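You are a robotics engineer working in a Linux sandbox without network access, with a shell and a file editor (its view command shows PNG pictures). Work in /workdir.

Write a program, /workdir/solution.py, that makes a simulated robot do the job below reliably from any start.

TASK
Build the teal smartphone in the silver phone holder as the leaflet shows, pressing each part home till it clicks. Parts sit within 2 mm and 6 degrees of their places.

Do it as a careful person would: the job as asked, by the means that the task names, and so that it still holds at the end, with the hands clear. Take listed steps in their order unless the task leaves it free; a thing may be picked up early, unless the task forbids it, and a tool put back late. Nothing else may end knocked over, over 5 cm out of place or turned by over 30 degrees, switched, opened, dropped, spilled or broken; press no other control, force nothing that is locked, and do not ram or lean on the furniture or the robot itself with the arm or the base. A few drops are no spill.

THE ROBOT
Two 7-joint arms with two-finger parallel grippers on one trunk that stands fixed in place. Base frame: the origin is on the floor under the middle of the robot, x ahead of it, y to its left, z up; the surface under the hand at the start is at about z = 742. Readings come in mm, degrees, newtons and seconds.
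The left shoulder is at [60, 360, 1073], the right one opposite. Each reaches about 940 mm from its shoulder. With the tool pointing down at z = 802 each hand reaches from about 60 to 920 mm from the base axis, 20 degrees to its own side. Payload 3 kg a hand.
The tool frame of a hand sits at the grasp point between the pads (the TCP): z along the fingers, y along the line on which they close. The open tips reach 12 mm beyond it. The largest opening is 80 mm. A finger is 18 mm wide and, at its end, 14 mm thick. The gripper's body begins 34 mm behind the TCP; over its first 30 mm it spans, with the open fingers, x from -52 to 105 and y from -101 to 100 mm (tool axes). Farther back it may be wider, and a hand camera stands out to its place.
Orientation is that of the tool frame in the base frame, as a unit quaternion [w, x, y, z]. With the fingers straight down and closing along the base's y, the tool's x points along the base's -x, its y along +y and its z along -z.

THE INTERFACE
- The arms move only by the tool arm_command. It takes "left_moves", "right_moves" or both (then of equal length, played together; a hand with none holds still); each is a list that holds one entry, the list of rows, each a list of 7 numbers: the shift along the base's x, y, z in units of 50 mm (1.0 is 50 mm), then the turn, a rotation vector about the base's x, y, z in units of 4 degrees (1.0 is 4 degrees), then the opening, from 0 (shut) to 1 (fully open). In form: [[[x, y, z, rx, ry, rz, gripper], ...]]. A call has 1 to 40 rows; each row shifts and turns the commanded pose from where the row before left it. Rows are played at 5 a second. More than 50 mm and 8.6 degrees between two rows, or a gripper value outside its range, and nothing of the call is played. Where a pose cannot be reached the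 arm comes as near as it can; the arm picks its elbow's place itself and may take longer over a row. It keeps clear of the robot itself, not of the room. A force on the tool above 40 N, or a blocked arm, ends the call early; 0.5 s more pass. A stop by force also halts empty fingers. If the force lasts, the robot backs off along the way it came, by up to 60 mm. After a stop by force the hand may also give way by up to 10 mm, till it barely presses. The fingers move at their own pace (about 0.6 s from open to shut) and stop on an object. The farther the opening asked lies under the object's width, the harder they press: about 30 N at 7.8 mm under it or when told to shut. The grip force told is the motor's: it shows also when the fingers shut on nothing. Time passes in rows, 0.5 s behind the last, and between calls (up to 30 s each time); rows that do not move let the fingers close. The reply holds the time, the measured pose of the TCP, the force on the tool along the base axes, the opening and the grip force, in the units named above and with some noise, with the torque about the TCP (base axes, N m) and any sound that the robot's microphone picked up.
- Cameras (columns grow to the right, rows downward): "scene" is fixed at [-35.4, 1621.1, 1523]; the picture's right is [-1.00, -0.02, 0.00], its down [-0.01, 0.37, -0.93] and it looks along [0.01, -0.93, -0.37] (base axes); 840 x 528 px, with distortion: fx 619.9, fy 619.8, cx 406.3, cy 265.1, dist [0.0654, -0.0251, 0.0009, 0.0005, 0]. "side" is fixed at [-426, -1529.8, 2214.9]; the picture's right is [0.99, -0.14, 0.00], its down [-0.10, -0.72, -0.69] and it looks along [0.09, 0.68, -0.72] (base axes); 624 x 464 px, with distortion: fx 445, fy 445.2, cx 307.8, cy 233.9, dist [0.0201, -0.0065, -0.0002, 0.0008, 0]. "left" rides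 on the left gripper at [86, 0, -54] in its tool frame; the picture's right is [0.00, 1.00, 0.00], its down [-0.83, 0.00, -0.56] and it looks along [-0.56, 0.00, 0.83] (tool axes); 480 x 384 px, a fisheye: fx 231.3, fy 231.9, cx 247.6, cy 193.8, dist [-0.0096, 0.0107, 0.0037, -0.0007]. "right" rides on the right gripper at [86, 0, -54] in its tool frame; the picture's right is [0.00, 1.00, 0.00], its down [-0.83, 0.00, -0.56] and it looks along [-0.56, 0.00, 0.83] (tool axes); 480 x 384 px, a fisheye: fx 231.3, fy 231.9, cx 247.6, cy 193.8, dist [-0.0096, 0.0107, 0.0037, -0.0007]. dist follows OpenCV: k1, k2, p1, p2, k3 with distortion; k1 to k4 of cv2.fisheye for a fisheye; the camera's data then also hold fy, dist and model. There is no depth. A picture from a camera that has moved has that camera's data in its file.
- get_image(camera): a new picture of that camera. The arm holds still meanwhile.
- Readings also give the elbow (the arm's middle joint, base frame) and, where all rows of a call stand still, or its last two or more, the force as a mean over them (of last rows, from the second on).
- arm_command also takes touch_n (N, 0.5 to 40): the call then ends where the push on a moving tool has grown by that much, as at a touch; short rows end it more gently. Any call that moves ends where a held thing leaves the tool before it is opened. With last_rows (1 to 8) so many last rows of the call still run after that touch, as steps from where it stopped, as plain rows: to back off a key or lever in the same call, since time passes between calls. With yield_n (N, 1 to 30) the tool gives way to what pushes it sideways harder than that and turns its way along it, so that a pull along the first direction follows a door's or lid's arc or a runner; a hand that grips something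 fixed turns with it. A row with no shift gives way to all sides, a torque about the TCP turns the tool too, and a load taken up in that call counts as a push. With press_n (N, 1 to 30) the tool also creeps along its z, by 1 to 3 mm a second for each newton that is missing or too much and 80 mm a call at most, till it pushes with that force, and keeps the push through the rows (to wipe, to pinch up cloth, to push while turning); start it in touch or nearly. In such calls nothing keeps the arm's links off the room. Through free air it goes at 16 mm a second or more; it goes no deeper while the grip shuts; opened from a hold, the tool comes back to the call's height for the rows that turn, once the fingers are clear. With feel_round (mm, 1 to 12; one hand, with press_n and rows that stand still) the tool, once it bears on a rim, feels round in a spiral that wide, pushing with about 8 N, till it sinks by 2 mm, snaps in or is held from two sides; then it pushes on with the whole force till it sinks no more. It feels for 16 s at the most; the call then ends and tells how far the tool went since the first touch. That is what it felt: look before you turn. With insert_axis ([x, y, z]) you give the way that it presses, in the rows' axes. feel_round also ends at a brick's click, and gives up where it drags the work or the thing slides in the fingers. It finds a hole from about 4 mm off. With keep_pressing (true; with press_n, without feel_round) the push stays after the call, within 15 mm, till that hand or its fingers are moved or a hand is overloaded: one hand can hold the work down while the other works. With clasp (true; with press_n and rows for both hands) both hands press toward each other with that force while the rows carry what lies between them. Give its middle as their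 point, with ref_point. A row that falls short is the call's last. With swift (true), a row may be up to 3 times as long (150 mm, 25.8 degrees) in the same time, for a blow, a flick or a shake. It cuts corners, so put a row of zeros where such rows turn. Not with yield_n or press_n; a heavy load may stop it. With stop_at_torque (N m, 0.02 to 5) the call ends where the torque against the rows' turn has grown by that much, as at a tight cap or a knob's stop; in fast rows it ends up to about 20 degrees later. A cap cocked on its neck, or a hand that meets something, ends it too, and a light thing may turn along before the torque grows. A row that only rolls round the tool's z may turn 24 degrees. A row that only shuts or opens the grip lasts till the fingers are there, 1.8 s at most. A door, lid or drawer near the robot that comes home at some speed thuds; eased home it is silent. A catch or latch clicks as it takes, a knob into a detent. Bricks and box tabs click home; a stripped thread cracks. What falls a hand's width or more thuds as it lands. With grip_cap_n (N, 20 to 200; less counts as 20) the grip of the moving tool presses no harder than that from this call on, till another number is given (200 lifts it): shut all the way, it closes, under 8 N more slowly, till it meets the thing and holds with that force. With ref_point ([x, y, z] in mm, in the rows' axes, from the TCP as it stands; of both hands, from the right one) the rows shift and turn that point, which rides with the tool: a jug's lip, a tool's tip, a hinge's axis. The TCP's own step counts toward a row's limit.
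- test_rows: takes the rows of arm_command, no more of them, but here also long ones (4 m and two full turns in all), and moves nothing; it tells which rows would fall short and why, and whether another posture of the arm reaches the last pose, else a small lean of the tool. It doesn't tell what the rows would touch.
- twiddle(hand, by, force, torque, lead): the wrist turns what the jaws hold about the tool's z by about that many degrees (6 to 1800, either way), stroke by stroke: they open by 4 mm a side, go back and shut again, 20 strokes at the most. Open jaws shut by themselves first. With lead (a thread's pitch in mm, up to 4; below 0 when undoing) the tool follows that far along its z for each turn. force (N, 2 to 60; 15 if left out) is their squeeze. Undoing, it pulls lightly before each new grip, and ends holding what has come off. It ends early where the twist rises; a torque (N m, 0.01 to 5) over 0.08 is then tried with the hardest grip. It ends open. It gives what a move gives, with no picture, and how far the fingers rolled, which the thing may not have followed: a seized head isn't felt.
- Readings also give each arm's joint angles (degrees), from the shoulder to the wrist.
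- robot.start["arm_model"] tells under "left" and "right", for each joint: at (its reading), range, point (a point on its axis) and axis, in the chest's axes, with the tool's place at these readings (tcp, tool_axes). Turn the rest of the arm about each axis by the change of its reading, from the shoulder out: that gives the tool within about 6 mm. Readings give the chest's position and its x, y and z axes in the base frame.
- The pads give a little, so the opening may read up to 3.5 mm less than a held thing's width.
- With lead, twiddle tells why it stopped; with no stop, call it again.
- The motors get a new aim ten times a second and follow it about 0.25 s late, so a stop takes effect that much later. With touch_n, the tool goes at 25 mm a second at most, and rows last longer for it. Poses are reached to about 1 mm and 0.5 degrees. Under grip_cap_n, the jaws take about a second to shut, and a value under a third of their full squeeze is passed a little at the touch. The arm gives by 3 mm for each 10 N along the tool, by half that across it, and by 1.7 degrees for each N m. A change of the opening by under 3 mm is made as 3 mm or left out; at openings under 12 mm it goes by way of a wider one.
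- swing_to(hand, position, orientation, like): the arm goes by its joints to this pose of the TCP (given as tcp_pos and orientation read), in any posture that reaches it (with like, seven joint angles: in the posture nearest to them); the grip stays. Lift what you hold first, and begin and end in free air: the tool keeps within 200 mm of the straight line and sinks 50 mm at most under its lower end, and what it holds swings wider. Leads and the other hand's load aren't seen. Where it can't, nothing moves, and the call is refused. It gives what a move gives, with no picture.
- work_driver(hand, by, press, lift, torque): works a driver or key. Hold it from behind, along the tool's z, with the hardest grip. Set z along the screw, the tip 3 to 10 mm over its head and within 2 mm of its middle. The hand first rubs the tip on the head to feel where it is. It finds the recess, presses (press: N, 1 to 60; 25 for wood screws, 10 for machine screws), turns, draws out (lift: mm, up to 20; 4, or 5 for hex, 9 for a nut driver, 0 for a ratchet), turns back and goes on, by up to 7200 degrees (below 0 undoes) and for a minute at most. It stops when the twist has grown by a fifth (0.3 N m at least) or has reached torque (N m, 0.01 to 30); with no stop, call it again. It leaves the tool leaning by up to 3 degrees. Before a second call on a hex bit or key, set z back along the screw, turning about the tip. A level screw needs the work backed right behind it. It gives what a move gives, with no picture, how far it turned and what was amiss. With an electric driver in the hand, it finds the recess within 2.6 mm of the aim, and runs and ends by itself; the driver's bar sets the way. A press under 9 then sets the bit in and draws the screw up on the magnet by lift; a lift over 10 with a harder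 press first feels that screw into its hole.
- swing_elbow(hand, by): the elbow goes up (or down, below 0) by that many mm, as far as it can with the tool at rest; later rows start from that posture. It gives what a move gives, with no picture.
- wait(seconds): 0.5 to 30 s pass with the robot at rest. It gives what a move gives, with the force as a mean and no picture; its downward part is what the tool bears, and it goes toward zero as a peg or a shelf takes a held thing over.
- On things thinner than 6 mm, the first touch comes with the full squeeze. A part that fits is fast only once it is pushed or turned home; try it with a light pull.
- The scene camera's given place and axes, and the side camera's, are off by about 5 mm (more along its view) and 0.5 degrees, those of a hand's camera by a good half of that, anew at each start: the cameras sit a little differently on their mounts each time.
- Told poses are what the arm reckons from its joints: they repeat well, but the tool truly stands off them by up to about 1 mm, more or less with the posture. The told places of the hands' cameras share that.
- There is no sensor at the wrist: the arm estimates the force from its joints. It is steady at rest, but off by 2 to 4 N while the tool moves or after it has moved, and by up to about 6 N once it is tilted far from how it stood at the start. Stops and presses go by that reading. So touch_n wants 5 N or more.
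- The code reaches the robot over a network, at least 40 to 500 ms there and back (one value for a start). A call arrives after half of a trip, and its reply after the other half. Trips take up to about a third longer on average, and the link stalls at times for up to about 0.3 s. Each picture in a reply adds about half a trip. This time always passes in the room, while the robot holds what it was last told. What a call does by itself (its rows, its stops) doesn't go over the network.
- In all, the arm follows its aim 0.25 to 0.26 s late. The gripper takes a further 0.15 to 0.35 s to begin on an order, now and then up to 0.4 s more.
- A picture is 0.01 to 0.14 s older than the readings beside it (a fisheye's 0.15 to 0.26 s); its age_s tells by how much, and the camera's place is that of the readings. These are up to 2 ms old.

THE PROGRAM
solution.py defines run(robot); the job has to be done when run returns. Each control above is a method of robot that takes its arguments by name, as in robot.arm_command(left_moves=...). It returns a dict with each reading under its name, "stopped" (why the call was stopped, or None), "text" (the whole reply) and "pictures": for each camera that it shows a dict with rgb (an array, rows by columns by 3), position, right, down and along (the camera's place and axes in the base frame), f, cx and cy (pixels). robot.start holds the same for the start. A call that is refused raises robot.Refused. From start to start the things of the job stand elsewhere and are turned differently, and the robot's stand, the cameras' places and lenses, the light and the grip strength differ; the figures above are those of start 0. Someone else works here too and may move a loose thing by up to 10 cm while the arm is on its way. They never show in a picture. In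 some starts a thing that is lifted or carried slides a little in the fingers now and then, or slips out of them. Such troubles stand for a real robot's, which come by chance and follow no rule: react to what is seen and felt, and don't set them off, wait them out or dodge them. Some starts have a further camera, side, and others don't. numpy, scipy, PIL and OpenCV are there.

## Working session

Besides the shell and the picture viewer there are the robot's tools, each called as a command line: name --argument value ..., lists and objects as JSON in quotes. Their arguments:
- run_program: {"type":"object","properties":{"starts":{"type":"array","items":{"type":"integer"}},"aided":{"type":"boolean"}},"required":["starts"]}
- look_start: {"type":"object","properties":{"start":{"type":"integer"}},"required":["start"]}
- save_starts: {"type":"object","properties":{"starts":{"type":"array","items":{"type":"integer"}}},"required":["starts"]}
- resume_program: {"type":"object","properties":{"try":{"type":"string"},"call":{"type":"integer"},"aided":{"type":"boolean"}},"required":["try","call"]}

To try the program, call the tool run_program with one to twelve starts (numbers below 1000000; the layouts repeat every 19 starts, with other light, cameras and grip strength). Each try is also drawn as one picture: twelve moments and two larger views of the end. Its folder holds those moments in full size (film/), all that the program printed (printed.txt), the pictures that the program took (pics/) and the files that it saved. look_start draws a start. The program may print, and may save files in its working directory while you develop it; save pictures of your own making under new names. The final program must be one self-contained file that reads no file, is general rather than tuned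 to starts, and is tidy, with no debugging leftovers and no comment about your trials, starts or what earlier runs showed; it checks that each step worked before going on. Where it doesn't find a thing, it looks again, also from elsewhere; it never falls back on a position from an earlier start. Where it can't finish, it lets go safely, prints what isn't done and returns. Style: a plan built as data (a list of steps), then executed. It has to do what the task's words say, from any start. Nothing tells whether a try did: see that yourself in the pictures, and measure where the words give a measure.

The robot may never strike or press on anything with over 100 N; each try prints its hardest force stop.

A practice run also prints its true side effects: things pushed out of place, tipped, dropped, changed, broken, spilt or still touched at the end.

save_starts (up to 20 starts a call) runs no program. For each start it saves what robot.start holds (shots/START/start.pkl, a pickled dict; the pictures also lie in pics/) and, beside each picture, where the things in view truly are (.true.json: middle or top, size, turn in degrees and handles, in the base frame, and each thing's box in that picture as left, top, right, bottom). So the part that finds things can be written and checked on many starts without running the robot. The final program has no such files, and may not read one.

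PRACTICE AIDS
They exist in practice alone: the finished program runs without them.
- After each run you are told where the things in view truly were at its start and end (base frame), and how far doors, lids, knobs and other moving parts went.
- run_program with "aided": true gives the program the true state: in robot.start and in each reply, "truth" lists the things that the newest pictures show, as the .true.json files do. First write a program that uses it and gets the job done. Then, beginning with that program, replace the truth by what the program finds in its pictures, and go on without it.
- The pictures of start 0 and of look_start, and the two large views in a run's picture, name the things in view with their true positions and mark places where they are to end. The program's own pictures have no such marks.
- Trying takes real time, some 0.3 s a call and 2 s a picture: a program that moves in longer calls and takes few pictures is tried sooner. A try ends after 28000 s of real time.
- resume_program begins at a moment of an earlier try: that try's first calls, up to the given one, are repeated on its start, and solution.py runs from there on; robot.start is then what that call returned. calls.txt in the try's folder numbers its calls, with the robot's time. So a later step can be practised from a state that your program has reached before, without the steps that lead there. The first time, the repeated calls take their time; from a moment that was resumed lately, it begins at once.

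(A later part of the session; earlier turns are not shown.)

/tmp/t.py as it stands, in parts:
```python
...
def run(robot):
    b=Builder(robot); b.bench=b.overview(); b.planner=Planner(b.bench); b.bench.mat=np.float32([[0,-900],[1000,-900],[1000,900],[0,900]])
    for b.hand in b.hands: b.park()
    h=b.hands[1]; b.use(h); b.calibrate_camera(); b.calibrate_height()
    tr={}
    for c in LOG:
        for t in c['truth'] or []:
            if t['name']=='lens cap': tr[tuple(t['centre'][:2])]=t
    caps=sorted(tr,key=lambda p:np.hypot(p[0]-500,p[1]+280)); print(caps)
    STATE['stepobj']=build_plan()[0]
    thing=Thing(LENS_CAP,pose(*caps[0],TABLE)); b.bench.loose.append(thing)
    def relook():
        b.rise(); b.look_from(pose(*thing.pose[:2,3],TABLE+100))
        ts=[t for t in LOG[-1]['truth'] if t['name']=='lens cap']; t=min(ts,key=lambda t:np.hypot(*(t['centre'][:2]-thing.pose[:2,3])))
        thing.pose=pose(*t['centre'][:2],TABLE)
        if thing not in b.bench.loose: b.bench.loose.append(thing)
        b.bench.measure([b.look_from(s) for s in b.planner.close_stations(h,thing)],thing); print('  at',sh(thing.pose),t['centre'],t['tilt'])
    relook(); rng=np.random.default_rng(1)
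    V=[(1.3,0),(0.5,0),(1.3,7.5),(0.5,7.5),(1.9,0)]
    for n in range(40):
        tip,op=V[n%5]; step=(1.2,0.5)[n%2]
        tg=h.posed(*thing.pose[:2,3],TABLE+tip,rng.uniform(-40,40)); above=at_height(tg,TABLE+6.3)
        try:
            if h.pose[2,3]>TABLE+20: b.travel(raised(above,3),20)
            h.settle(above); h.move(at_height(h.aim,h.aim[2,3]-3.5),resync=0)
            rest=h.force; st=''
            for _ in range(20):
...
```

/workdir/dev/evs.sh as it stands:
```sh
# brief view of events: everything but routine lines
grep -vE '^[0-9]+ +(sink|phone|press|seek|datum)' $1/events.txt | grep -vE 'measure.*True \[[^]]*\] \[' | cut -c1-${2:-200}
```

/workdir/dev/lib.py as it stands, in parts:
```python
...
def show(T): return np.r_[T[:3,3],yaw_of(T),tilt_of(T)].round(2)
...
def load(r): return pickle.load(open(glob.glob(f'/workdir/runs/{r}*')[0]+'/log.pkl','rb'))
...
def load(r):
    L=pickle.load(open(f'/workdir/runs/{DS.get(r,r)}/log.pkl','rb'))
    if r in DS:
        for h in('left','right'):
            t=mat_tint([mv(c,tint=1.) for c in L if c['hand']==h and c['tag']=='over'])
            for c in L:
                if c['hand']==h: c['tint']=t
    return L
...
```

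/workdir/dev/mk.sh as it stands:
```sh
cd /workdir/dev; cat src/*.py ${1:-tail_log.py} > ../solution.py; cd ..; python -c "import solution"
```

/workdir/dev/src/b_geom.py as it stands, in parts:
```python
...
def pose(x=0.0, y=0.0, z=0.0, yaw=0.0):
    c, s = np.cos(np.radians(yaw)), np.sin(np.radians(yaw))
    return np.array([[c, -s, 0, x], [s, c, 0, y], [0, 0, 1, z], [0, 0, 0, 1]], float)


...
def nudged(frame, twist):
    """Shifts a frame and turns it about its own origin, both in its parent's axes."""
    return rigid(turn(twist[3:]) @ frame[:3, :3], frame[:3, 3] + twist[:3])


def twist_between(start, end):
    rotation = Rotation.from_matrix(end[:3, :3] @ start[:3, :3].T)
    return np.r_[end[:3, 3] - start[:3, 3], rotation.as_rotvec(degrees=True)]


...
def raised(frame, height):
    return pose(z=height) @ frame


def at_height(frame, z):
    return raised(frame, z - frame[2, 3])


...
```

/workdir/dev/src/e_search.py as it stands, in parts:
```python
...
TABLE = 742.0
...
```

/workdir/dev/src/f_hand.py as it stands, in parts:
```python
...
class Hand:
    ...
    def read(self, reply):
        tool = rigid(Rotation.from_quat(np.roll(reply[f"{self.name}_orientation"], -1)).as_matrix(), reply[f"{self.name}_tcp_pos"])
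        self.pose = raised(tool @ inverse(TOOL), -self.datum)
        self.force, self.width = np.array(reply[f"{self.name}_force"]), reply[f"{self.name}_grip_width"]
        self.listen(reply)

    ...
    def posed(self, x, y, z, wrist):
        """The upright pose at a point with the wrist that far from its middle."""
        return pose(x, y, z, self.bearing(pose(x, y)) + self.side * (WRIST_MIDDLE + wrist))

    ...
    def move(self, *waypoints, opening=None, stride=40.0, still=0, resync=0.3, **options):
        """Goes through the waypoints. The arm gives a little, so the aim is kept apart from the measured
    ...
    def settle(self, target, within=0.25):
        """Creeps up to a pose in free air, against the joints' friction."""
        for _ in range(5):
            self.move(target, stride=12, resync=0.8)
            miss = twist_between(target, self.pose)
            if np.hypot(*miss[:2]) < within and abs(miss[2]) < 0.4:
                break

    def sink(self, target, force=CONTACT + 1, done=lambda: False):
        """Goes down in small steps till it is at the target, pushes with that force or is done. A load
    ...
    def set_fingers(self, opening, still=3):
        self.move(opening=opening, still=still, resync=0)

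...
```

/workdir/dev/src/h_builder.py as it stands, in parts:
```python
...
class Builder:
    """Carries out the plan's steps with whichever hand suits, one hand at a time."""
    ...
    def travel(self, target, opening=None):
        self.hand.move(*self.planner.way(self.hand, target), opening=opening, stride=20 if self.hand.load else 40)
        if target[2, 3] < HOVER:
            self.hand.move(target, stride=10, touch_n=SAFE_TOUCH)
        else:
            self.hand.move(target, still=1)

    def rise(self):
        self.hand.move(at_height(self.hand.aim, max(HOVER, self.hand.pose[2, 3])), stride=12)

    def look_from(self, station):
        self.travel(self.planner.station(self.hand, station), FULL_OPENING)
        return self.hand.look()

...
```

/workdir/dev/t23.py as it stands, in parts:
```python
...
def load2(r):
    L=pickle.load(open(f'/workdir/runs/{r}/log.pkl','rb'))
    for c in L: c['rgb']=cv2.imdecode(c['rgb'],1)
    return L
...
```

```bash
cd /workdir/dev; grep datum ../runs/021_start1/events.txt; python - <<'E'
from t23 import *
L=load2('021_start1'); c=L[71]; print(c['datum'],[ (n,show(T)) for n,T,m in c['bench']['loose'] if n=='wide camera'])
pickle.dump((c['datum'],[T for n,T,m in c['bench']['loose'] if n=='wide camera'][0]),open('/workdir/dev/x3.pkl','wb'))
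E
cat > x3.py <<'E'
import pickle
def run(robot):
    b=Builder(robot); h=b.hands[1]; h.datum,T=pickle.load(open('/workdir/dev/x3.pkl','rb')); h.read(robot.start); h.aim=h.pose; h.opening=19
    ac=robot.arm_command
    class R:
        def arm_command(s,**k):
            r=ac(**k); print((np.array(k['right_moves'][0])*[50,50,50,4,4,4,80]).round(2).tolist(),r['right_tcp_pos'],r['right_force'],r['right_torque'],r['right_joint angles'],r['stopped']); return r
    h.robot=R()
    try: h.sink(raised(T,-4))
    except Setback as e: print(e)
E
cd ..; sh dev/mk.sh x3.py
```

```text
10 datum left 0.1
16 datum right -0.3
-0.29994998509550896 [('wide camera', array([ 436.1 , -288.71,  742.  ,   68.98,    0.  ]))]
```

resume_program --try "021_start1" --call 547 --aided true

```text
start 1: the program ran to its end; ended at 787 s after 2 calls; force stops 1, the hardest at 40 N; side effects: none; picture: runs/024_start1/film.png
truly, at the start (base frame, mm): phone frame middle [404.0, 34.0, 745.0], turned -8.0 degrees; main board middle [581.0, 125.0, 756.0], turned -90.0 degrees; charging board middle [431.0, -217.0, 745.0], turned 0.0 degrees; processor shield middle [654.0, -124.0, 744.0], turned 102.0 degrees; radio shield middle [584.0, -205.0, 744.0], turned 66.0 degrees; earpiece middle [519.0, -387.0, 745.0], turned -147.0 degrees; main camera middle [348.0, -167.0, 745.0], turned 132.0 degrees; wide camera middle [435.0, -289.0, 745.0], turned 69.0 degrees; zoom camera middle [462.0, -328.0, 745.0], turned -179.0 degrees; loudspeaker middle [505.0, -58.0, 745.0], turned 66.0 degrees; vibration unit middle [521.0, -334.0, 744.0], turned 144.0 degrees; headphone port middle [627.0, -248.0, 745.0], turned 112.0 degrees; slim battery middle [582.0, 215.0, 756.0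], turned -90.0 degrees; back cover middle [756.0, 180.0, 748.0], turned 20.0 degrees; lens cap middle [556.0, -322.0, 744.0], turned -101.0 degrees; lens cap middle [486.0, -231.0, 744.0], turned 99.0 degrees
truly, at the end (base frame, mm): phone frame middle [530.0, -130.0, 759.0], turned -90.0 degrees; main board middle [566.0, -130.0, 762.0], turned -90.0 degrees; charging board middle [475.0, -130.0, 762.0], turned -90.0 degrees; processor shield middle [555.0, -115.0, 763.0], turned 89.0 degrees; radio shield middle [555.0, -146.0, 763.0], turned 90.0 degrees; earpiece middle [592.0, -130.0, 762.0], turned -90.0 degrees; main camera middle [348.0, -167.0, 745.0], turned 132.0 degrees; wide camera middle [435.0, -289.0, 745.0], turned 69.0 degrees; zoom camera middle [462.0, -328.0, 745.0], turned -179.0 degrees; loudspeaker middle [505.0, -58.0, 745.0], turned 66.0 degrees; vibration unit middle [521.0, -334.0, 744.0], turned 144.0 degrees; headphone port middle [627.0, -248.0, 745.0], turned 112.0 degrees; slim battery middle [582.0, 215.0, 756.0], turned -90.0 degrees; back cover middle [756.0, 180.0, 748.0], turned 20.0 degrees; lens cap middle [556.0, -322.0, 744.0], turned -101.0 degrees; lens cap middle [486.0, -231.0, 744.0], turned 99.0 degrees
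[[-0.35, -0.29, -1.2, -0.2, 0.15, -0.0, 19.0]] [435.5, -289.0, 754.9] [-0.5, -0.5, 1.9] [0.12, 0.0, -0.15] [-38.9, 28.5, 35.8, 149.3, -68.7, 17.7, -7.8] None
[[0.42, 0.2, -1.2, 0.15, 0.2, -0.0, 19.0]] [435.4, -288.9, 754.6] [-0.8, 0.5, 1.4] [0.04, -0.1, -0.15] [-39.1, 28.7, 36.1, 149.3, -68.0, 18.0, -8.4] stopped in row 1 (right hand): the force on the tool passed its limit at 40 N (the readings are from after the stop); the commanded pose is now the measured one
the right hand was stopped: stopped in row 1 (right hand): the force on the tool passed its limit at 40 N (the readings are from after the stop); the commanded pose is now the measured one
```

```bash
cd /workdir/dev; python - <<'E'
s=open('x2.py').read()
a=s.index("    V=[(1.3,0)")
s=s[:a]+'''    def down(tg,kind):
        rest=h.force
        for _ in range(20):
            miss=twist_between(h.pose,tg); step=0.7*miss*{'all':(1,1,0,1,1,0),'xy':(1,1,0,0,0,0),'none':(0,)*6}[kind]; step[2]=-1.2
            try: h.move(nudged(h.aim,step),resync=0,touch_n=11)
            except Setback as e: return 'SPIKE'+('40' if 'limit' in str(e) else '')
            if h.force[2]-rest[2]>4: return '-'
    for n in range(66):
        tip=(1.3,0.7)[n%2]; kind=('all','xy','none')[n%3]
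        tg=h.posed(*thing.pose[:2,3],TABLE+tip,rng.uniform(-40,40)); above=at_height(tg,TABLE+6.3)
        try:
            if h.pose[2,3]>TABLE+20: b.travel(raised(above,3),20)
            h.settle(above); st=down(tg,kind)
            ex=h.pose[2,3]-TABLE; h.move(raised(h.aim,2),resync=0); h.settle(raised(tg,ex)); f0=h.force; z0=h.pose[2,3]
            h.set_fingers(8); w1=h.width; h.set_fingers(0); w2=h.width
            print(n,tip,kind,st,'ex %.1f'%ex,'w',w1,w2,'dF',(h.force-f0).round(0),'dz %.1f'%(h.pose[2,3]-z0),flush=True)
            h.set_fingers(20); h.move(above)
            if not 8.5<w2<12: relook()
        except Setback as e: print(n,'!',e); h.set_fingers(20); relook()
    b.rise()
'''
s=s.replace("caps=sorted(tr,key=lambda p:np.hypot(p[0]-500,p[1]+280))","caps=sorted(tr,key=lambda p:np.hypot(p[0]-430,p[1]+230)+200*any(0<np.hypot(p[0]-q[0],p[1]-q[1])<45 for q in tr))")
s=s.replace("b.rise(); b.look_from(pose(*thing.pose[:2,3],TABLE+100))","b.rise(); b.look_from(pose(*thing.pose[:2,3],TABLE+60))")
open('x2.py','w').write(s)
E
cat tail_log.py x2.py > /tmp/t.py; cd ..; sh dev/mk.sh /tmp/t.py
```

```text
(no output)
```

run_program --starts '[4,7,10,5]' --aided true

```text
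start 4: the program ran to its end; ended at 1879 s after 1580 calls; force stops 7, the hardest at 40 N; side effects: none; picture: runs/025_start4/film.png
truly, at the start (base frame, mm): phone frame middle [369.0, 19.0, 745.0], turned -165.0 degrees; main board middle [620.0, 120.0, 756.0], turned -94.0 degrees; charging board middle [515.0, 16.0, 745.0], turned -177.0 degrees; processor shield middle [434.0, -253.0, 744.0], turned 177.0 degrees; radio shield middle [551.0, -390.0, 744.0], turned 108.0 degrees; earpiece middle [467.0, 27.0, 745.0], turned -111.0 degrees; main camera middle [461.0, -378.0, 745.0], turned 83.0 degrees; wide camera middle [485.0, -214.0, 745.0], turned 137.0 degrees; zoom camera middle [656.0, -74.0, 745.0], turned 7.0 degrees; loudspeaker middle [379.0, -149.0, 745.0], turned 87.0 degrees; vibration unit middle [656.0, -110.0, 744.0], turned 54.0 degrees; headphone port middle [449.0, -337.0, 745.0], turned -52.0 degrees; slim battery middle [626.0, 210.0, 756.0], turned -94.0 degrees; back cover middle [500.0, 157.0, 748.0], turned 2.0 degrees; lens cap middle [572.0, -163.0, 744.0], turned 45.0 degrees; lens cap middle [356.0, -289.0, 744.0], turned 6.0 degrees
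truly, at the end (base frame, mm): phone frame middle [369.0, 19.0, 745.0], turned -165.0 degrees; main board middle [620.0, 120.0, 756.0], turned -94.0 degrees; charging board middle [515.0, 16.0, 745.0], turned -177.0 degrees; processor shield middle [431.0, -247.0, 744.0], turned 178.0 degrees; radio shield middle [551.0, -390.0, 744.0], turned 108.0 degrees; earpiece middle [467.0, 27.0, 745.0], turned -111.0 degrees; main camera middle [461.0, -378.0, 745.0], turned 83.0 degrees; wide camera middle [485.0, -214.0, 745.0], turned 137.0 degrees; zoom camera middle [656.0, -74.0, 745.0], turned 7.0 degrees; loudspeaker middle [379.0, -149.0, 745.0], turned 87.0 degrees; vibration unit middle [656.0, -110.0, 744.0], turned 54.0 degrees; headphone port middle [449.0, -337.0, 745.0], turned -52.0 degrees; slim battery middle [626.0, 210.0, 756.0], turned -94.0 degrees; back cover middle [500.0, 157.0, 748.0], turned 2.0 degrees; lens cap middle [572.0, -163.0, 744.0], turned 45.0 degrees; lens cap middle [440.0, -281.0, 744.0], turned 10.0 degrees
 from after the stop); the commanded pose is now the measured one
  at [440.7, -279.8, 742.0, 3.9, 0.0] [440.0, -280.0, 744.0] 0
38 1.3 none - ex 0.2 w 10.8 10.5 dF [-0.  0.  0.] dz 0.0
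39 0.7 all - ex 0.3 w 10.8 10.5 dF [ 1. -2.  0.] dz -0.4
40 1.3 xy - ex 3.7 w 7.1 0.0 dF [ 0. -2. -0.] dz -0.6
  at [441.0, -279.5, 742.0, 2.2, 0.0] [441.0, -280.0, 744.0] 0
41 0.7 none - ex 4.0 w 7.4 0.0 dF [0. 0. 0.] dz 0.2
  at [440.8, -279.9, 742.0, -3.6, 0.0] [441.0, -280.0, 744.0] 0
42 1.3 all - ex 0.2 w 10.5 9.9 dF [ 1.  1. -1.] dz 0.0
43 0.7 xy - ex 0.0 w 10.8 10.5 dF [ 0. -0.  0.] dz 0.0
44 1.3 none - ex 3.8 w 7.1 0.0 dF [1. 0. 1.] dz -0.3
  at [440.9, -280.3, 742.0, 2.2, 0.0] [440.0, -281.0, 744.0] 0
45 ! the right hand was stopped: stopped in row 1 (right hand): the force on the tool passed its limit at 40 N (the readings are from after the stop); the commanded pose is now the measured one
  at [440.9, -280.0, 742.0, -3.2, 0.0] [440.0, -281.0, 744.0] 0
46 1.3 xy - ex 0.0 w 10.8 10.5 dF [ 0. -0. -0.] dz -0.0
47 0.7 none - ex 3.7 w 7.1 0.0 dF [ 1.  0. -1.] dz 0.0
  at [439.4, -281.8, 742.0, -0.4, 0.0] [439.0, -282.0, 744.0] 0
48 1.3 all - ex 0.4 w 10.5 9.9 dF [-0.  0. -0.] dz 0.1
49 0.7 xy - ex 3.9 w 7.8 0.0 dF [0. 0. 2.] dz 0.0
  at [440.9, -281.3, 742.0, 3.6, 0.0] [440.0, -282.0, 744.0] 0
50 1.3 none - ex 0.0 w 10.5 9.9 dF [ 0. -0.  0.] dz 0.1
51 0.7 all - ex 3.7 w 7.8 0.0 dF [ 0.  0. -1.] dz 0.1
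  at [440.5, -280.8, 742.0, 2.8, 0.0] [440.0, -281.0, 744.0] 0
52 1.3 xy - ex 0.1 w 10.8 10.2 dF [ 0. -0.  0.] dz 0.0
53 0.7 none - ex 3.7 w 8.4 0.0 dF [-1. -0.  1.] dz -0.0
  at [440.1, -280.6, 742.0, -7.3, 0.0] [439.0, -281.0, 744.0] 0
54 1.3 all - ex -0.1 w 10.8 10.2 dF [0. 0. 0.] dz 0.0
55 0.7 xy - ex 0.2 w 10.8 10.5 dF [0. 0. 0.] dz 0.0
56 1.3 none - ex 3.7 w 7.1 0.0 dF [-1. -0.  1.] dz 0.0
  at [440.1, -281.0, 742.0, -0.8, 0.0] [440.0, -281.0, 744.0] 0
57 0.7 all - ex 4.1 w 7.8 0.0 dF [0. 1. 1.] dz 0.1
  at [440.1, -281.1, 742.0, -5.1, 0.0] [440.0, -281.0, 744.0] 0
58 1.3 xy - ex 3.7 w 7.8 0.0 dF [-1.  2. -2.] dz -0.1
  at [440.1, -280.6, 742.0, 12.1, 0.0] [440.0, -281.0, 744.0] 0
59 0.7 none - ex 0.1 w 10.8 10.5 dF [1. 1. 0.] dz -0.0
60 1.3 all - ex 0.2 w 10.8 10.5 dF [1. 1. 0.] dz 0.0
61 0.7 xy - ex 0.0 w 10.8 10.2 dF [ 0. -0. -0.] dz 0.2
62 1.3 none - ex 0.2 w 10.5 9.9 dF [-1.  0. -1.] dz -0.1
63 0.7 all SPIKE40 ex 0.3 w 10.8 10.5 dF [0. 0. 0.] dz 0.0
64 1.3 xy - ex 0.2 w 10.5 9.9 dF [ 0. -1.  0.] dz 0.6
65 0.7 none - ex 0.0 w 10.8 10.5 dF [-1. -1.  1.] dz -0.4

start 7: the program ran to its end; ended at 1587 s after 1336 calls; force stops 0; side effects: none; picture: runs/025_start7/film.png
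truly, at the start (base frame, mm): phone frame middle [426.0, 109.0, 745.0], turned -80.0 degrees; main board middle [557.0, 242.0, 756.0], turned -90.0 degrees; charging board middle [452.0, 198.0, 745.0], turned -92.0 degrees; processor shield middle [449.0, -107.0, 744.0], turned -120.0 degrees; radio shield middle [436.0, -198.0, 744.0], turned 102.0 degrees; earpiece middle [557.0, -155.0, 745.0], turned -178.0 degrees; main camera middle [450.0, -332.0, 745.0], turned -115.0 degrees; wide camera middle [395.0, -192.0, 745.0], turned 0.0 degrees; zoom camera middle [407.0, -79.0, 745.0], turned -149.0 degrees; loudspeaker middle [530.0, -243.0, 745.0], turned 153.0 degrees; vibration unit middle [415.0, -377.0, 744.0], turned 129.0 degrees; headphone port middle [524.0, -134.0, 745.0], turned -178.0 degrees; slim battery middle [557.0, 332.0, 756.0], turned -90.0 degrees; back cover middle [461.0, 321.0, 748.0], turned -160.0 degrees; lens cap middle [582.0, -196.0, 744.0], turned -35.0 degrees; lens cap middle [343.0, -134.0, 744.0], turned -101.0 degrees
truly, at the end (base frame, mm): phone frame middle [426.0, 109.0, 745.0], turned -80.0 degrees; main board middle [557.0, 242.0, 756.0], turned -90.0 degrees; charging board middle [452.0, 198.0, 745.0], turned -92.0 degrees; processor shield middle [449.0, -107.0, 744.0], turned -120.0 degrees; radio shield middle [436.0, -198.0, 744.0], turned 102.0 degrees; earpiece middle [557.0, -155.0, 745.0], turned -178.0 degrees; main camera middle [450.0, -332.0, 745.0], turned -115.0 degrees; wide camera middle [395.0, -192.0, 745.0], turned 0.0 degrees; zoom camera middle [407.0, -79.0, 745.0], turned -149.0 degrees; loudspeaker middle [530.0, -243.0, 745.0], turned 153.0 degrees; headphone port middle [524.0, -134.0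, 745.0], turned -178.0 degrees; slim battery middle [557.0, 332.0, 756.0], turned -90.0 degrees; back cover middle [461.0, 321.0, 748.0], turned -160.0 degrees; lens cap middle [582.0, -195.0, 744.0], turned -35.0 degrees; lens cap middle [343.0, -134.0, 744.0], turned -101.0 degrees; lens cap middle [469.0, -157.0, 744.0], turned 3.0 degrees
-0.] dz 0.2
21 0.7 all - ex 0.1 w 10.8 10.5 dF [0. 0. 0.] dz 0.0
22 1.3 xy - ex 0.4 w 10.8 10.5 dF [0. 0. 0.] dz -0.1
23 0.7 none - ex 0.2 w 10.8 10.5 dF [ 0.  1. -0.] dz 0.2
24 1.3 all - ex 0.1 w 10.8 10.5 dF [0. 0. 0.] dz 0.0
25 0.7 xy - ex 0.1 w 10.8 10.5 dF [ 0. -1.  1.] dz -0.1
26 1.3 none - ex -0.1 w 10.8 10.5 dF [0. 0. 0.] dz 0.0
27 0.7 all - ex 0.1 w 10.8 10.5 dF [0. 0. 0.] dz 0.0
28 1.3 xy - ex 0.1 w 10.8 10.1 dF [0. 0. 0.] dz -0.1
29 0.7 none - ex 0.2 w 10.8 10.5 dF [ 0. -0. -0.] dz 0.3
30 1.3 all - ex 0.3 w 10.8 10.5 dF [ 1. -0.  1.] dz 0.0
31 0.7 xy - ex 0.2 w 10.8 10.1 dF [ 1. -1.  0.] dz 0.1
32 1.3 none - ex 0.2 w 10.5 10.1 dF [-0. -0. -0.] dz -0.0
33 0.7 all - ex 0.0 w 10.8 10.5 dF [ 0.  0. -0.] dz 0.0
34 1.3 xy - ex 0.1 w 10.8 10.5 dF [ 1. -0.  1.] dz 0.2
35 0.7 none - ex 0.2 w 10.8 10.5 dF [1. 0. 0.] dz 0.1
36 1.3 all - ex 0.3 w 10.8 10.5 dF [-0. -0.  0.] dz 0.0
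37 0.7 xy - ex 0.2 w 10.8 10.5 dF [0. 0. 0.] dz 0.0
38 1.3 none - ex 0.0 w 10.8 10.5 dF [0. 0. 0.] dz 0.1
39 0.7 all - ex 0.2 w 10.8 10.5 dF [ 0. -0.  0.] dz 0.0
40 1.3 xy - ex 0.2 w 10.8 10.1 dF [0. 0. 0.] dz 0.0
41 0.7 none - ex 0.1 w 10.5 10.1 dF [ 0. -0. -0.] dz -0.1
42 1.3 all - ex 0.1 w 10.5 10.1 dF [-0.  0.  0.] dz 0.0
43 0.7 xy - ex 0.0 w 10.8 10.5 dF [0. 0. 0.] dz 0.0
44 1.3 none - ex -0.1 w 10.8 10.1 dF [0. 0. 0.] dz 0.0
45 0.7 all - ex 0.1 w 10.8 10.5 dF [ 0.  0. -0.] dz 0.0
46 1.3 xy - ex -0.1 w 10.8 10.5 dF [0. 0. 2.] dz -0.1
47 0.7 none - ex 0.1 w 10.8 10.5 dF [1. 1. 0.] dz -0.1
48 1.3 all - ex 0.1 w 10.8 10.1 dF [-0.  0.  0.] dz 0.0
49 0.7 xy - ex 0.1 w 10.5 10.1 dF [0. 0. 0.] dz 0.0
50 1.3 none - ex -0.1 w 10.8 10.5 dF [ 0. -0.  1.] dz -0.0
51 0.7 all - ex 0.1 w 10.8 10.5 dF [-0.  0. -1.] dz 0.0
52 1.3 xy - ex 0.3 w 10.5 10.1 dF [1. 1. 0.] dz -0.4
53 0.7 none - ex 0.0 w 10.8 10.5 dF [ 0. -1.  1.] dz 0.0
54 1.3 all - ex 0.2 w 10.5 10.1 dF [-0.  0. -1.] dz -0.0
55 0.7 xy - ex 0.1 w 10.8 10.5 dF [-0. -0. -0.] dz -0.1
56 1.3 none - ex 0.1 w 10.8 10.5 dF [ 0.  0. -0.] dz -0.1
57 0.7 all - ex 0.1 w 10.5 10.1 dF [-0.  0.  0.] dz -0.1
58 1.3 xy - ex 0.4 w 10.8 10.5 dF [ 0. -0.  0.] dz 0.1
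59 0.7 none - ex 0.2 w 10.8 10.5 dF [-0.  1. -0.] dz -0.8
60 1.3 all - ex 0.1 w 10.8 10.5 dF [-0. -0. -0.] dz 0.0
61 0.7 xy - ex 0.2 w 10.8 10.5 dF [-0.  0.  0.] dz 0.0
62 1.3 none - ex 0.2 w 10.8 10.5 dF [ 0.  0. -0.] dz -0.0
63 0.7 all - ex 0.1 w 10.8 10.5 dF [ 0.  0. -0.] dz 0.0
64 1.3 xy - ex 0.0 w 10.8 10.5 dF [ 0. -0.  0.] dz 0.0
65 0.7 none - ex 0.2 w 10.8 10.5 dF [0. 0. 0.] dz 0.1

start 10: the program ran to its end; ended at 1448 s after 1359 calls; force stops 7, the hardest at 40 N; side effects: none; picture: runs/025_start10/film.png
truly, at the start (base frame, mm): phone frame middle [450.0, 143.0, 745.0], turned -95.0 degrees; main board middle [592.0, 194.0, 756.0], turned -87.0 degrees; charging board middle [413.0, -117.0, 745.0], turned -63.0 degrees; processor shield middle [376.0, -267.0, 744.0], turned -3.0 degrees; radio shield middle [437.0, -243.0, 744.0], turned 42.0 degrees; earpiece middle [518.0, 51.0, 745.0], turned 30.0 degrees; main camera middle [566.0, -181.0, 745.0], turned -102.0 degrees; wide camera middle [514.0, -120.0, 745.0], turned 69.0 degrees; zoom camera middle [559.0, -149.0, 745.0], turned -79.0 degrees; loudspeaker middle [532.0, -316.0, 745.0], turned -59.0 degrees; vibration unit middle [591.0, -148.0, 744.0], turned -151.0 degrees; headphone port middle [330.0, -300.0, 744.0], turned 115.0 degrees; slim battery middle [587.0, 284.0, 756.0], turned -87.0 degrees; back cover middle [493.0, 302.0, 748.0], turned -3.0 degrees; lens cap middle [357.0, -126.0, 744.0], turned -171.0 degrees; lens cap middle [370.0, -35.0, 744.0], turned 160.0 degrees
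truly, at the end (base frame, mm): phone frame middle [450.0, 143.0, 745.0], turned -95.0 degrees; main board middle [592.0, 194.0, 756.0], turned -87.0 degrees; charging board middle [413.0, -117.0, 745.0], turned -63.0 degrees; processor shield middle [376.0, -267.0, 744.0], turned -3.0 degrees; radio shield middle [437.0, -243.0, 744.0], turned 42.0 degrees; earpiece middle [518.0, 51.0, 745.0], turned 30.0 degrees; main camera middle [566.0, -181.0, 745.0], turned -102.0 degrees; wide camera middle [514.0, -120.0, 745.0], turned 69.0 degrees; zoom camera middle [559.0, -149.0, 745.0], turned -79.0 degrees; loudspeaker middle [532.0, -316.0, 745.0], turned -59.0 degrees; vibration unit middle [591.0, -148.0, 744.0], turned -151.0 degrees; slim battery middle [587.0, 284.0, 756.0], turned -87.0 degrees; back cover middle [493.0, 302.0, 748.0], turned -3.0 degrees; lens cap middle [357.0, -125.0, 744.0], turned -172.0 degrees; lens cap middle [370.0, -35.0, 744.0], turned 160.0 degrees; lens cap middle [487.0, -309.0, 744.0], turned 32.0 degrees
10.5 10.1 dF [-1.  0.  2.] dz 0.1
26 1.3 none - ex 0.1 w 10.8 10.1 dF [-0.  0.  0.] dz 0.0
27 0.7 all SPIKE40 ex 0.2 w 10.5 10.1 dF [0. 0. 0.] dz 0.0
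28 1.3 xy - ex 0.0 w 10.8 10.5 dF [-0. -0.  0.] dz -0.1
29 0.7 none - ex 0.1 w 10.5 10.1 dF [ 0.  0. -0.] dz -0.1
30 1.3 all - ex 0.2 w 10.5 10.1 dF [0. 0. 0.] dz 0.0
31 0.7 xy - ex 0.1 w 10.5 10.1 dF [-0. -0.  0.] dz 0.1
32 1.3 none SPIKE40 ex 0.0 w 10.8 10.5 dF [-0. -0.  0.] dz 0.1
33 0.7 all - ex 0.2 w 10.5 10.1 dF [ 1. -1. -1.] dz -0.7
34 1.3 xy - ex 0.1 w 10.8 10.5 dF [0. 0. 0.] dz 0.1
35 0.7 none - ex 0.2 w 10.8 10.5 dF [-0.  0. -0.] dz 0.0
36 1.3 all - ex 0.1 w 10.5 10.1 dF [ 0. -1.  0.] dz -0.1
37 0.7 xy - ex 0.1 w 10.8 10.1 dF [ 1.  0. -1.] dz -0.2
38 1.3 none - ex 0.0 w 10.8 10.5 dF [-0.  0. -0.] dz 0.0
39 0.7 all - ex 0.0 w 10.8 10.1 dF [0. 0. 0.] dz 0.0
40 1.3 xy - ex 0.1 w 10.8 10.5 dF [0. 0. 0.] dz -0.1
41 0.7 none SPIKE ex 0.2 w 10.8 10.5 dF [ 0. -0.  0.] dz 0.0
42 1.3 all - ex 0.0 w 10.5 10.1 dF [-0.  0. -0.] dz 0.1
43 0.7 xy - ex 0.1 w 10.8 10.5 dF [-0. -0.  0.] dz -0.1
44 1.3 none - ex 0.2 w 10.8 10.5 dF [-0.  0.  0.] dz 0.0
45 0.7 all - ex 0.2 w 10.8 10.1 dF [-0. -0.  0.] dz 0.1
46 1.3 xy SPIKE40 ex 0.1 w 10.5 9.8 dF [ 0.  0. -0.] dz 0.1
47 0.7 none SPIKE40 ex 0.3 w 10.5 10.1 dF [ 0.  1. -0.] dz -0.1
48 1.3 all - ex -0.2 w 10.8 10.5 dF [ 0. -0. -0.] dz 0.0
49 0.7 xy - ex 0.0 w 10.8 10.5 dF [-0.  0.  0.] dz -0.1
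50 1.3 none - ex -0.1 w 10.8 10.5 dF [0. 1. 2.] dz -0.1
51 0.7 all - ex 0.1 w 10.5 9.8 dF [ 0. -1. -1.] dz 1.1
52 1.3 xy - ex -0.1 w 10.8 10.5 dF [-1.  0. -0.] dz -0.1
53 0.7 none - ex 0.1 w 10.5 9.8 dF [-0.  0.  0.] dz -0.0
54 1.3 all - ex 0.1 w 10.8 10.5 dF [0. 0. 0.] dz -0.1
55 ! the right hand was stopped: stopped in row 1 (right hand): the force on the tool passed its limit at 40 N (the readings are from after the stop); the commanded pose is now the measured one
  at [356.7, -124.8, 742.0, -0.9, 0.0] [357.0, -126.0, 744.0] 0
56 1.3 none - ex 0.2 w 10.8 10.5 dF [ 0. -0.  0.] dz -0.1
57 0.7 all SPIKE40 ex 0.0 w 10.8 10.5 dF [1. 1. 0.] dz 1.0
58 1.3 xy - ex 0.1 w 10.8 10.5 dF [1. 0. 0.] dz -0.1
59 0.7 none - ex 0.0 w 10.8 10.5 dF [-0. -0.  1.] dz -0.2
60 1.3 all - ex -0.1 w 10.5 10.1 dF [-0.  0.  0.] dz 0.0
61 0.7 xy - ex 0.0 w 10.8 10.5 dF [ 0.  0. -0.] dz 0.0
62 1.3 none - ex 0.1 w 10.8 10.5 dF [ 1. -0.  2.] dz -0.5
63 0.7 all - ex 0.1 w 10.8 10.5 dF [0. 0. 0.] dz -0.0
64 1.3 xy - ex -0.1 w 10.8 10.5 dF [-0.  0.  0.] dz 0.0
65 0.7 none - ex 0.1 w 10.5 10.1 dF [0. 0. 0.] dz -0.0

start 5: the program ran to its end; ended at 1570 s after 1349 calls; force stops 13, the hardest at 40 N; side effects: none; picture: runs/025_start5/film.png
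truly, at the start (base frame, mm): phone frame middle [415.0, -47.0, 745.0], turned -88.0 degrees; main board middle [571.0, 32.0, 756.0], turned -76.0 degrees; charging board middle [392.0, -51.0, 749.0], turned -32.0 degrees; processor shield middle [325.0, -223.0, 742.0], turned -98.0 degrees; radio shield middle [359.0, -305.0, 744.0], turned 86.0 degrees; earpiece middle [362.0, -449.0, 745.0], turned 33.0 degrees; main camera middle [436.0, -365.0, 745.0], turned 22.0 degrees; wide camera middle [406.0, -467.0, 745.0], turned 12.0 degrees; zoom camera middle [422.0, -304.0, 745.0], turned -50.0 degrees; loudspeaker middle [517.0, -326.0, 745.0], turned 80.0 degrees; vibration unit middle [405.0, -130.0, 744.0], turned -125.0 degrees; headphone port middle [402.0, -350.0, 745.0], turned 14.0 degrees; slim battery middle [550.0, 120.0, 756.0], turned -76.0 degrees; back cover middle [425.0, 151.0, 748.0], turned -66.0 degrees; lens cap middle [347.0, -185.0, 744.0], turned -77.0 degrees; lens cap middle [655.0, -473.0, 744.0], turned 149.0 degrees
truly, at the end (base frame, mm): phone frame middle [415.0, -47.0, 745.0], turned -88.0 degrees; main board middle [571.0, 32.0, 756.0], turned -76.0 degrees; charging board middle [392.0, -51.0, 749.0], turned -32.0 degrees; processor shield middle [325.0, -223.0, 742.0], turned -98.0 degrees; radio shield middle [359.0, -305.0, 744.0], turned 86.0 degrees; zoom camera middle [422.0, -304.0, 745.0], turned -50.0 degrees; loudspeaker middle [517.0, -326.0, 745.0], turned 80.0 degrees; vibration unit middle [405.0, -130.0, 744.0], turned -125.0 degrees; slim battery middle [550.0, 120.0, 756.0], turned -76.0 degrees; back cover middle [425.0, 151.0, 748.0], turned -66.0 degrees; lens cap middle [348.0, -185.0, 744.0],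 turned -79.0 degrees; lens cap middle [655.0, -473.0, 744.0], turned 149.0 degrees; lens cap middle [374.0, -223.0, 744.0], turned 118.0 degrees; fingerprint reader middle [562.0, -366.0, 744.0], turned 160.0 degrees; cleaning caddy middle [385.0, 465.0, 757.0], turned -90.0 degrees; swab tube middle [567.0, 435.0, 784.0], turned -90.0 degrees
1.  0.] dz -0.6
27 0.7 all - ex 0.0 w 10.9 10.5 dF [1. 0. 0.] dz 0.0
28 1.3 xy - ex -0.3 w 10.7 10.1 dF [0. 0. 0.] dz 0.0
29 0.7 none - ex -0.1 w 10.9 10.7 dF [-0. -1. -0.] dz 0.3
30 1.3 all SPIKE40 ex -0.0 w 10.9 10.5 dF [ 0.  0. -0.] dz -0.0
31 0.7 xy - ex -0.1 w 10.9 10.5 dF [ 0. -0.  0.] dz -0.1
32 1.3 none - ex -0.4 w 10.8 10.3 dF [-0. -0. -0.] dz 0.0
33 0.7 all SPIKE ex -0.1 w 10.9 10.7 dF [ 0.  0. -0.] dz 0.0
34 1.3 xy - ex -0.1 w 10.7 10.1 dF [0. 0. 0.] dz 0.0
35 ! the right hand was stopped: stopped in row 1 (right hand): the force on the tool passed its limit at 40 N (the readings are from after the stop); the commanded pose is now the measured one
  at [347.5, -185.1, 742.0, -0.6, 0.0] [347.0, -185.0, 744.0] 0
36 1.3 all SPIKE40 ex -0.1 w 11.1 10.7 dF [-0.  0. -0.] dz 0.0
37 0.7 xy SPIKE40 ex -0.2 w 10.8 10.4 dF [ 0.  0. -0.] dz -0.1
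38 1.3 none SPIKE ex 0.0 w 10.7 10.3 dF [ 0.  0. -0.] dz 0.0
39 0.7 all - ex -0.2 w 10.9 10.7 dF [0. 0. 0.] dz -0.2
40 1.3 xy - ex -0.3 w 10.7 10.0 dF [ 0.  0. -0.] dz -0.4
41 0.7 none - ex -0.2 w 10.9 10.4 dF [ 0.  0. -0.] dz 0.0
42 1.3 all - ex -0.1 w 10.5 10.1 dF [ 0. -0.  0.] dz 0.0
43 0.7 xy SPIKE40 ex -0.1 w 10.9 10.7 dF [ 0. -0.  0.] dz 0.0
44 1.3 none SPIKE40 ex -0.1 w 10.7 10.1 dF [-0.  0. -0.] dz 0.0
45 0.7 all - ex -0.1 w 10.9 10.5 dF [-0.  0.  0.] dz -0.1
46 1.3 xy SPIKE ex -0.1 w 10.8 10.5 dF [-0. -0. -0.] dz 0.0
47 0.7 none - ex -0.2 w 10.9 10.7 dF [-0.  0. -0.] dz -0.7
48 1.3 all - ex -0.3 w 10.8 10.4 dF [0. 0. 0.] dz 0.1
49 0.7 xy - ex -0.1 w 10.7 10.4 dF [0. 0. 0.] dz -0.0
50 1.3 none - ex 0.0 w 10.7 10.3 dF [ 0.  1. -0.] dz 0.1
51 0.7 all - ex 0.1 w 10.9 10.5 dF [-0.  0. -0.] dz 0.3
52 1.3 xy SPIKE40 ex -0.0 w 10.8 10.3 dF [ 0. -0.  0.] dz 0.0
53 0.7 none - ex -0.3 w 10.9 10.4 dF [-0. -0. -0.] dz 0.1
54 1.3 all - ex -0.4 w 10.5 10.1 dF [ 0. -0.  0.] dz 0.0
55 0.7 xy SPIKE ex -0.2 w 10.8 10.5 dF [ 0.  0. -0.] dz 0.0
56 1.3 none - ex -0.0 w 10.7 10.0 dF [ 0.  1. -0.] dz -0.0
57 0.7 all SPIKE ex 0.0 w 10.7 10.4 dF [-0.  0.  0.] dz -0.2
58 1.3 xy - ex -0.0 w 10.5 10.1 dF [ 0.  0. -0.] dz 0.0
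59 0.7 none SPIKE40 ex -0.0 w 10.8 10.7 dF [ 0. -0.  0.] dz -0.1
60 1.3 all - ex -0.1 w 10.9 10.5 dF [ 0.  0. -0.] dz 0.2
61 0.7 xy - ex -0.4 w 10.7 10.4 dF [ 0. -0. -0.] dz -0.1
62 1.3 none SPIKE40 ex -0.1 w 10.4 10.0 dF [ 0.  0. -0.] dz 0.0
63 0.7 all SPIKE40 ex -0.0 w 11.1 10.5 dF [ 1.  1. -0.] dz 0.0
64 1.3 xy - ex -0.0 w 10.4 9.9 dF [ 0. -0. -0.] dz -0.0
65 0.7 none - ex -0.2 w 11.1 10.5 dF [0. 0. 0.] dz -0.0
```

```bash
cd /workdir; python - <<'E'
import re,glob,numpy as np
for f in sorted(glob.glob('runs/021_*/events.txt')+glob.glob('runs/018_*/events.txt')):
    L=open(f).read().split('\n'); out={'left':[],'right':[]}; dat={}
    for i,l in enumerate(L):
        if ' datum ' in l: dat[l.split()[2]]=l.split()[3]
        m=re.search(r'measure (\w+) .* True \[.*?\] \[([-\d.]+), ([-\d.]+), 742.0',l)
        if m and ' sink ' in L[i+1] and ' pick ' in L[i+2]:
            z=float(L[i+1].split(' xy')[0].split()[-1].split('/')[0])-4
            out[m[1]].append((float(m[2]),float(m[3]),z))
    print(f[5:-11],dat)
    for h,v in out.items():
        if v: print('   ',h,' '.join('%.1f'%z for x,y,z in sorted(v)))
E
```

```text
018_start14 {'left': '0.0', 'right': '-0.4'}
    left -4.1 -0.6
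018_start2 {'left': '-0.5', 'right': '0.0'}
    right 0.1 0.0 -0.1 0.0 -0.1 0.2 -0.1 0.0 0.2 -0.1 0.0
018_start5 {'left': '-0.4', 'right': '-1.3'}
    right 0.5 0.9 0.7 0.8 0.8 0.3 0.5 0.8 0.7 0.5 0.1 0.6 0.3 0.3 -0.1
018_start8 {'left': '-0.4', 'right': '-0.4'}
    left 0.2 0.1
    right 0.1 0.1 -4.2 0.0 0.2 0.2 0.4 0.3 0.1 0.1 0.2 0.1 0.2 0.2 0.2
021_start1 {'left': '0.1', 'right': '-0.3'}
    right 0.2 -0.1 0.3 0.2 0.4 0.5 0.1 -0.1 0.4 0.4 0.1 0.3
021_start10 {'left': '-0.3', 'right': '-0.3'}
    left -0.3 0.1 0.1 0.0 0.1 0.1 0.3
    right 0.0 -0.1 -0.1 -0.2 0.0 0.1 0.1
021_start13 {'left': '-0.1', 'right': '-0.4'}
    left 0.8 1.5 1.0
021_start16 {'left': '-0.1', 'right': '1.1'}
    left -4.3
    right -0.2 0.0 -0.1 -0.1 -0.1 0.5 0.1 0.2 0.9 0.5 0.2 0.4 0.4 0.6 0.7
021_start18 {'left': '0.0', 'right': '-0.1'}
    left -0.2 0.1
    right 0.1 0.2 -0.2 0.0 -0.1 0.1 0.1 0.0 -0.1 0.0 -0.1 0.1 0.2
021_start4 {'left': '0.0', 'right': '-0.5'}
    left -0.3 -0.2 -4.0 -0.4
    right 0.2 0.3 0.1 0.0 0.0 0.0 0.1 0.0 -0.1
021_start7 {'left': '-0.1', 'right': '-0.1'}
    left 0.0 -0.2 0.0 -4.0 -0.1
    right 0.2 -0.1 0.0 0.0 0.0 -0.2 0.1 -0.1 0.0 -0.1
021_start9 {'left': '-0.6', 'right': '-1.3'}
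    left 0.3 0.7 0.0 0.8 0.1
    right 0.7 0.5 0.2 0.5 0.2 0.4 0.0 -0.1 -0.1 0.0
```

```bash
cd /workdir; sh dev/evs.sh runs/021_start13 200 | awk 'NR<70' | cut -c1-190; echo; sh dev/evs.sh runs/021_start4 200 | tail -32 | head -16 | cut -c1-190
```

```text
10 cal left [ 2.84  1.85  2.18  0.03  0.59 -0.19] [529.9, 20.0, 742.0, -89.8, 0.0] [673.0, -12.4, 742.0, -2.4, 58.0]
16 cal right [ 0.78  2.26  5.11 -0.35  0.    0.53] [529.3, 19.7, 742.0, -90.6, 0.0] [673.0, -12.4, 742.0, -2.4, 58.0]
31   gather [('lens c', 624.0, -201.0, 0.91), ('lens c', 444.0, -199.0, 1.2), ('lens c', 548.0, -320.0, 1.32), ('headph', 515.0, 144.0, 1.6), ('finger', 447.0, -85.0, 0.94), ('wide c', 380.0
31 == phone frame t 204.2 real 354 n 95
33   pick phone frame cost 0.1 hold [0.0, 0.0, 1.3, 90.0, 0.0] seatyaw 90 60.0 68.0 w 58.7
37   measure left phone  > phone frame True [0.0, 1.44, 0.26] ('SEAT', [0.3, -0.1, 0.9, -0.0, 0.1], 'off 0.34') ([530.0, 20.0], 756.0, -90.0, 0)
37 == charging board t 310.6 real 404 n 139
39   pick charging board cost 0.7 hold [4.5, -4.4, 3.1, 0.0, 0.0] seatyaw 0 12.4 20.4 w 12.0
43   measure left chargi > charging board True [-0.61, 1.18, 0.33] ('SEAT', [-0.6, -1.2, 1.9, -0.1, 0.3], 'off 1.38') ([475.0, 20.0], 760.0, -90.0, 0)
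43   pick charging board cost 0.0 hold [0.0, -4.4, 3.1, 0.0, 0.0] seatyaw 0 12.4 20.4 w 11.8
47   measure left chargi > charging board True [0.33, 1.22, 0.32] ('SEAT', [-0.3, -0.4, 1.6, -0.6, 0.4], 'off 0.54') ([476.0, 20.0], 760.0, -90.0, 0)
47 == main board t 441.7 real 482 n 226
49   pick main board cost 0.1 hold [0.5, -10.0, 3.2, 0.0, 0.0] seatyaw 0 14.0 22.0 w 12.7
53   measure left main b > main board True [-0.31, 1.18, 0.17] ('SEAT', [-0.2, 0.0, 1.6, 0.1, 0.2], 'off 0.21') ([566.0, 20.0], 760.0, -90.0, 0)
53 == earpiece t 528.9 real 541 n 280
55   pick earpiece cost 1.3 hold [0.0, 0.0, 2.1, 180.0, 0.0] seatyaw 0 7.4 15.4 w 6.3
59   measure left earpie > earpiece True [1.68, 0.03, 0.22] ('SEAT', [0.1, 0.5, 1.3, -179.1, 0.2], 'off 0.54') ([593.0, 20.0], 760.0, 90.0, 0)
59 == radio shield t 618.1 real 595 n 338
61   pick radio shield cost 0.2 hold [-1.0, 0.0, 1.3, 180.0, 0.0] seatyaw 0 14.0 22.0 w 12.7
63   slide 1
65   measure left radio  > radio shield True [1.51, 1.2, 0.33] ('SEAT', [-0.3, -0.7, 1.5, 179.9, 0.2], 'off 0.71') ([555.0, 4.0], 762.0, 90.0, 0)
65 == processor shield t 696.8 real 635 n 388
67   pick processor shield cost 0.2 hold [0.0, 0.0, 1.3, 0.0, 0.0] seatyaw 0 14.0 22.0 w 12.7
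71   measure left proces > processor shield True [1.56, 0.77, 0.37] ('SEAT', [-0.2, 0.3, 1.6, 0.3, 0.2], 'off 0.30') ([556.0, 35.0], 762.0, 90.0, 0)
71 == wide camera t 775.5 real 676 n 440
73   ! move the left hand fell short of its aim
73   ! grasp the left hand fell short of its aim
75   ! move the left hand fell short of its aim
75   ! grasp the left hand fell short of its aim
77   ! move the left hand fell short of its aim
77   ! grasp the left hand fell short of its aim
79   ! move the left hand fell short of its aim
79   ! grasp the left hand fell short of its aim
81   ! move the left hand fell short of its aim
81   ! grasp the left hand fell short of its aim
83   ! move the left hand fell short of its aim
83   ! grasp the left hand fell short of its aim
85   ! move the left hand fell short of its aim
85   ! grasp the left hand fell short of its aim
87   ! move the left hand fell short of its aim
87   ! grasp the left hand fell short of its aim
89   ! move the left hand fell short of its aim
89   ! grasp the left hand fell short of its aim
91   ! move the left hand fell short of its aim
91   ! grasp the left hand fell short of its aim
93   ! move the left hand fell short of its aim
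93   ! grasp the left hand fell short of its aim
95   ! move the left hand fell short of its aim
95   ! grasp the left hand fell short of its aim
97   ! move the left hand fell short of its aim
97   ! grasp the left hand fell short of its aim
99   ! move the left hand fell short of its aim
99   ! grasp the left hand fell short of its aim
99   ! move the left hand fell short of its aim
99   ! move the left hand fell short of its aim
99   ! move the left hand fell short of its aim

101   measure right vibrat > vibration unit True [1.62, 0.3, 0.37] ('SEAT', [0.2, 0.2, 1.6, -179.2, 0.2], 'off 0.31') ([476.0, -90.0], 762.0, 91.0, 0)
101 == headphone port t 1224.2 real 948 n 750
103   pick headphone port cost 0.6 hold [-4.5, 0.0, 1.3, 0.0, 0.0] seatyaw 180 13.0 21.0 w 11.8
105   slide 1
107   measure right headph > headphone port True [1.58, 0.5, 0.68] ('SEAT', [0.3, -0.0, 1.4, 179.9, 0.2], 'off 0.29') ([475.0, -100.0], 762.0, -90.0, 0)
107 == battery t 1311.8 real 1019 n 805
109   pick battery cost 0.7 hold [0.0, 0.0, 2.6, 90.0, 0.0] seatyaw 90 52.0 60.0 w 51.1
113   measure left batter > battery True [-3.77, 1.4, 0.39] ('SEAT', [-0.1, -0.2, 1.2, -0.1, 0.1], 'off 0.22') ([516.0, -79.0], 760.0, -90.0, 0)
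113 == back cover t 1400.8 real 1086 n 857
115   pick back cover cost 0.2 hold [0.0, -4.0, 3.0, -90.0, 0.0] seatyaw -90 60.0 68.0 w 59.2
119   measure left back c > back cover True [0.39, 1.23, -1.05] ('SEAT', [-0.7, 0.5, 1.9, -0.4, 0.4], 'off 0.92') ([530.0, -80.0], 760.0, -90.0, 0)
119 == lens cap t 1494.3 real 1174 n 914
121   pick lens cap cost 0.7 hold [0.0, 0.0, 1.3, -60.0, 0.0] seatyaw 0 12 20.0 w 10.5
125   measure left lens c > lens cap True [-11.97, 1.57, 0.07] ('SEAT', [-0.1, 0.1, 2.7, 61.5, 0.5], 'off 0.12') ([577.0, -80.0], 771.0, 44.0, 0)
125 == lens cap t 1578.6 real 1247 n 967
127   pick lens cap cost 0.7 hold [-0.3, 1.0, 1.3, -75.0, 0.0] seatyaw 0 12 20.0 w 10.2
```

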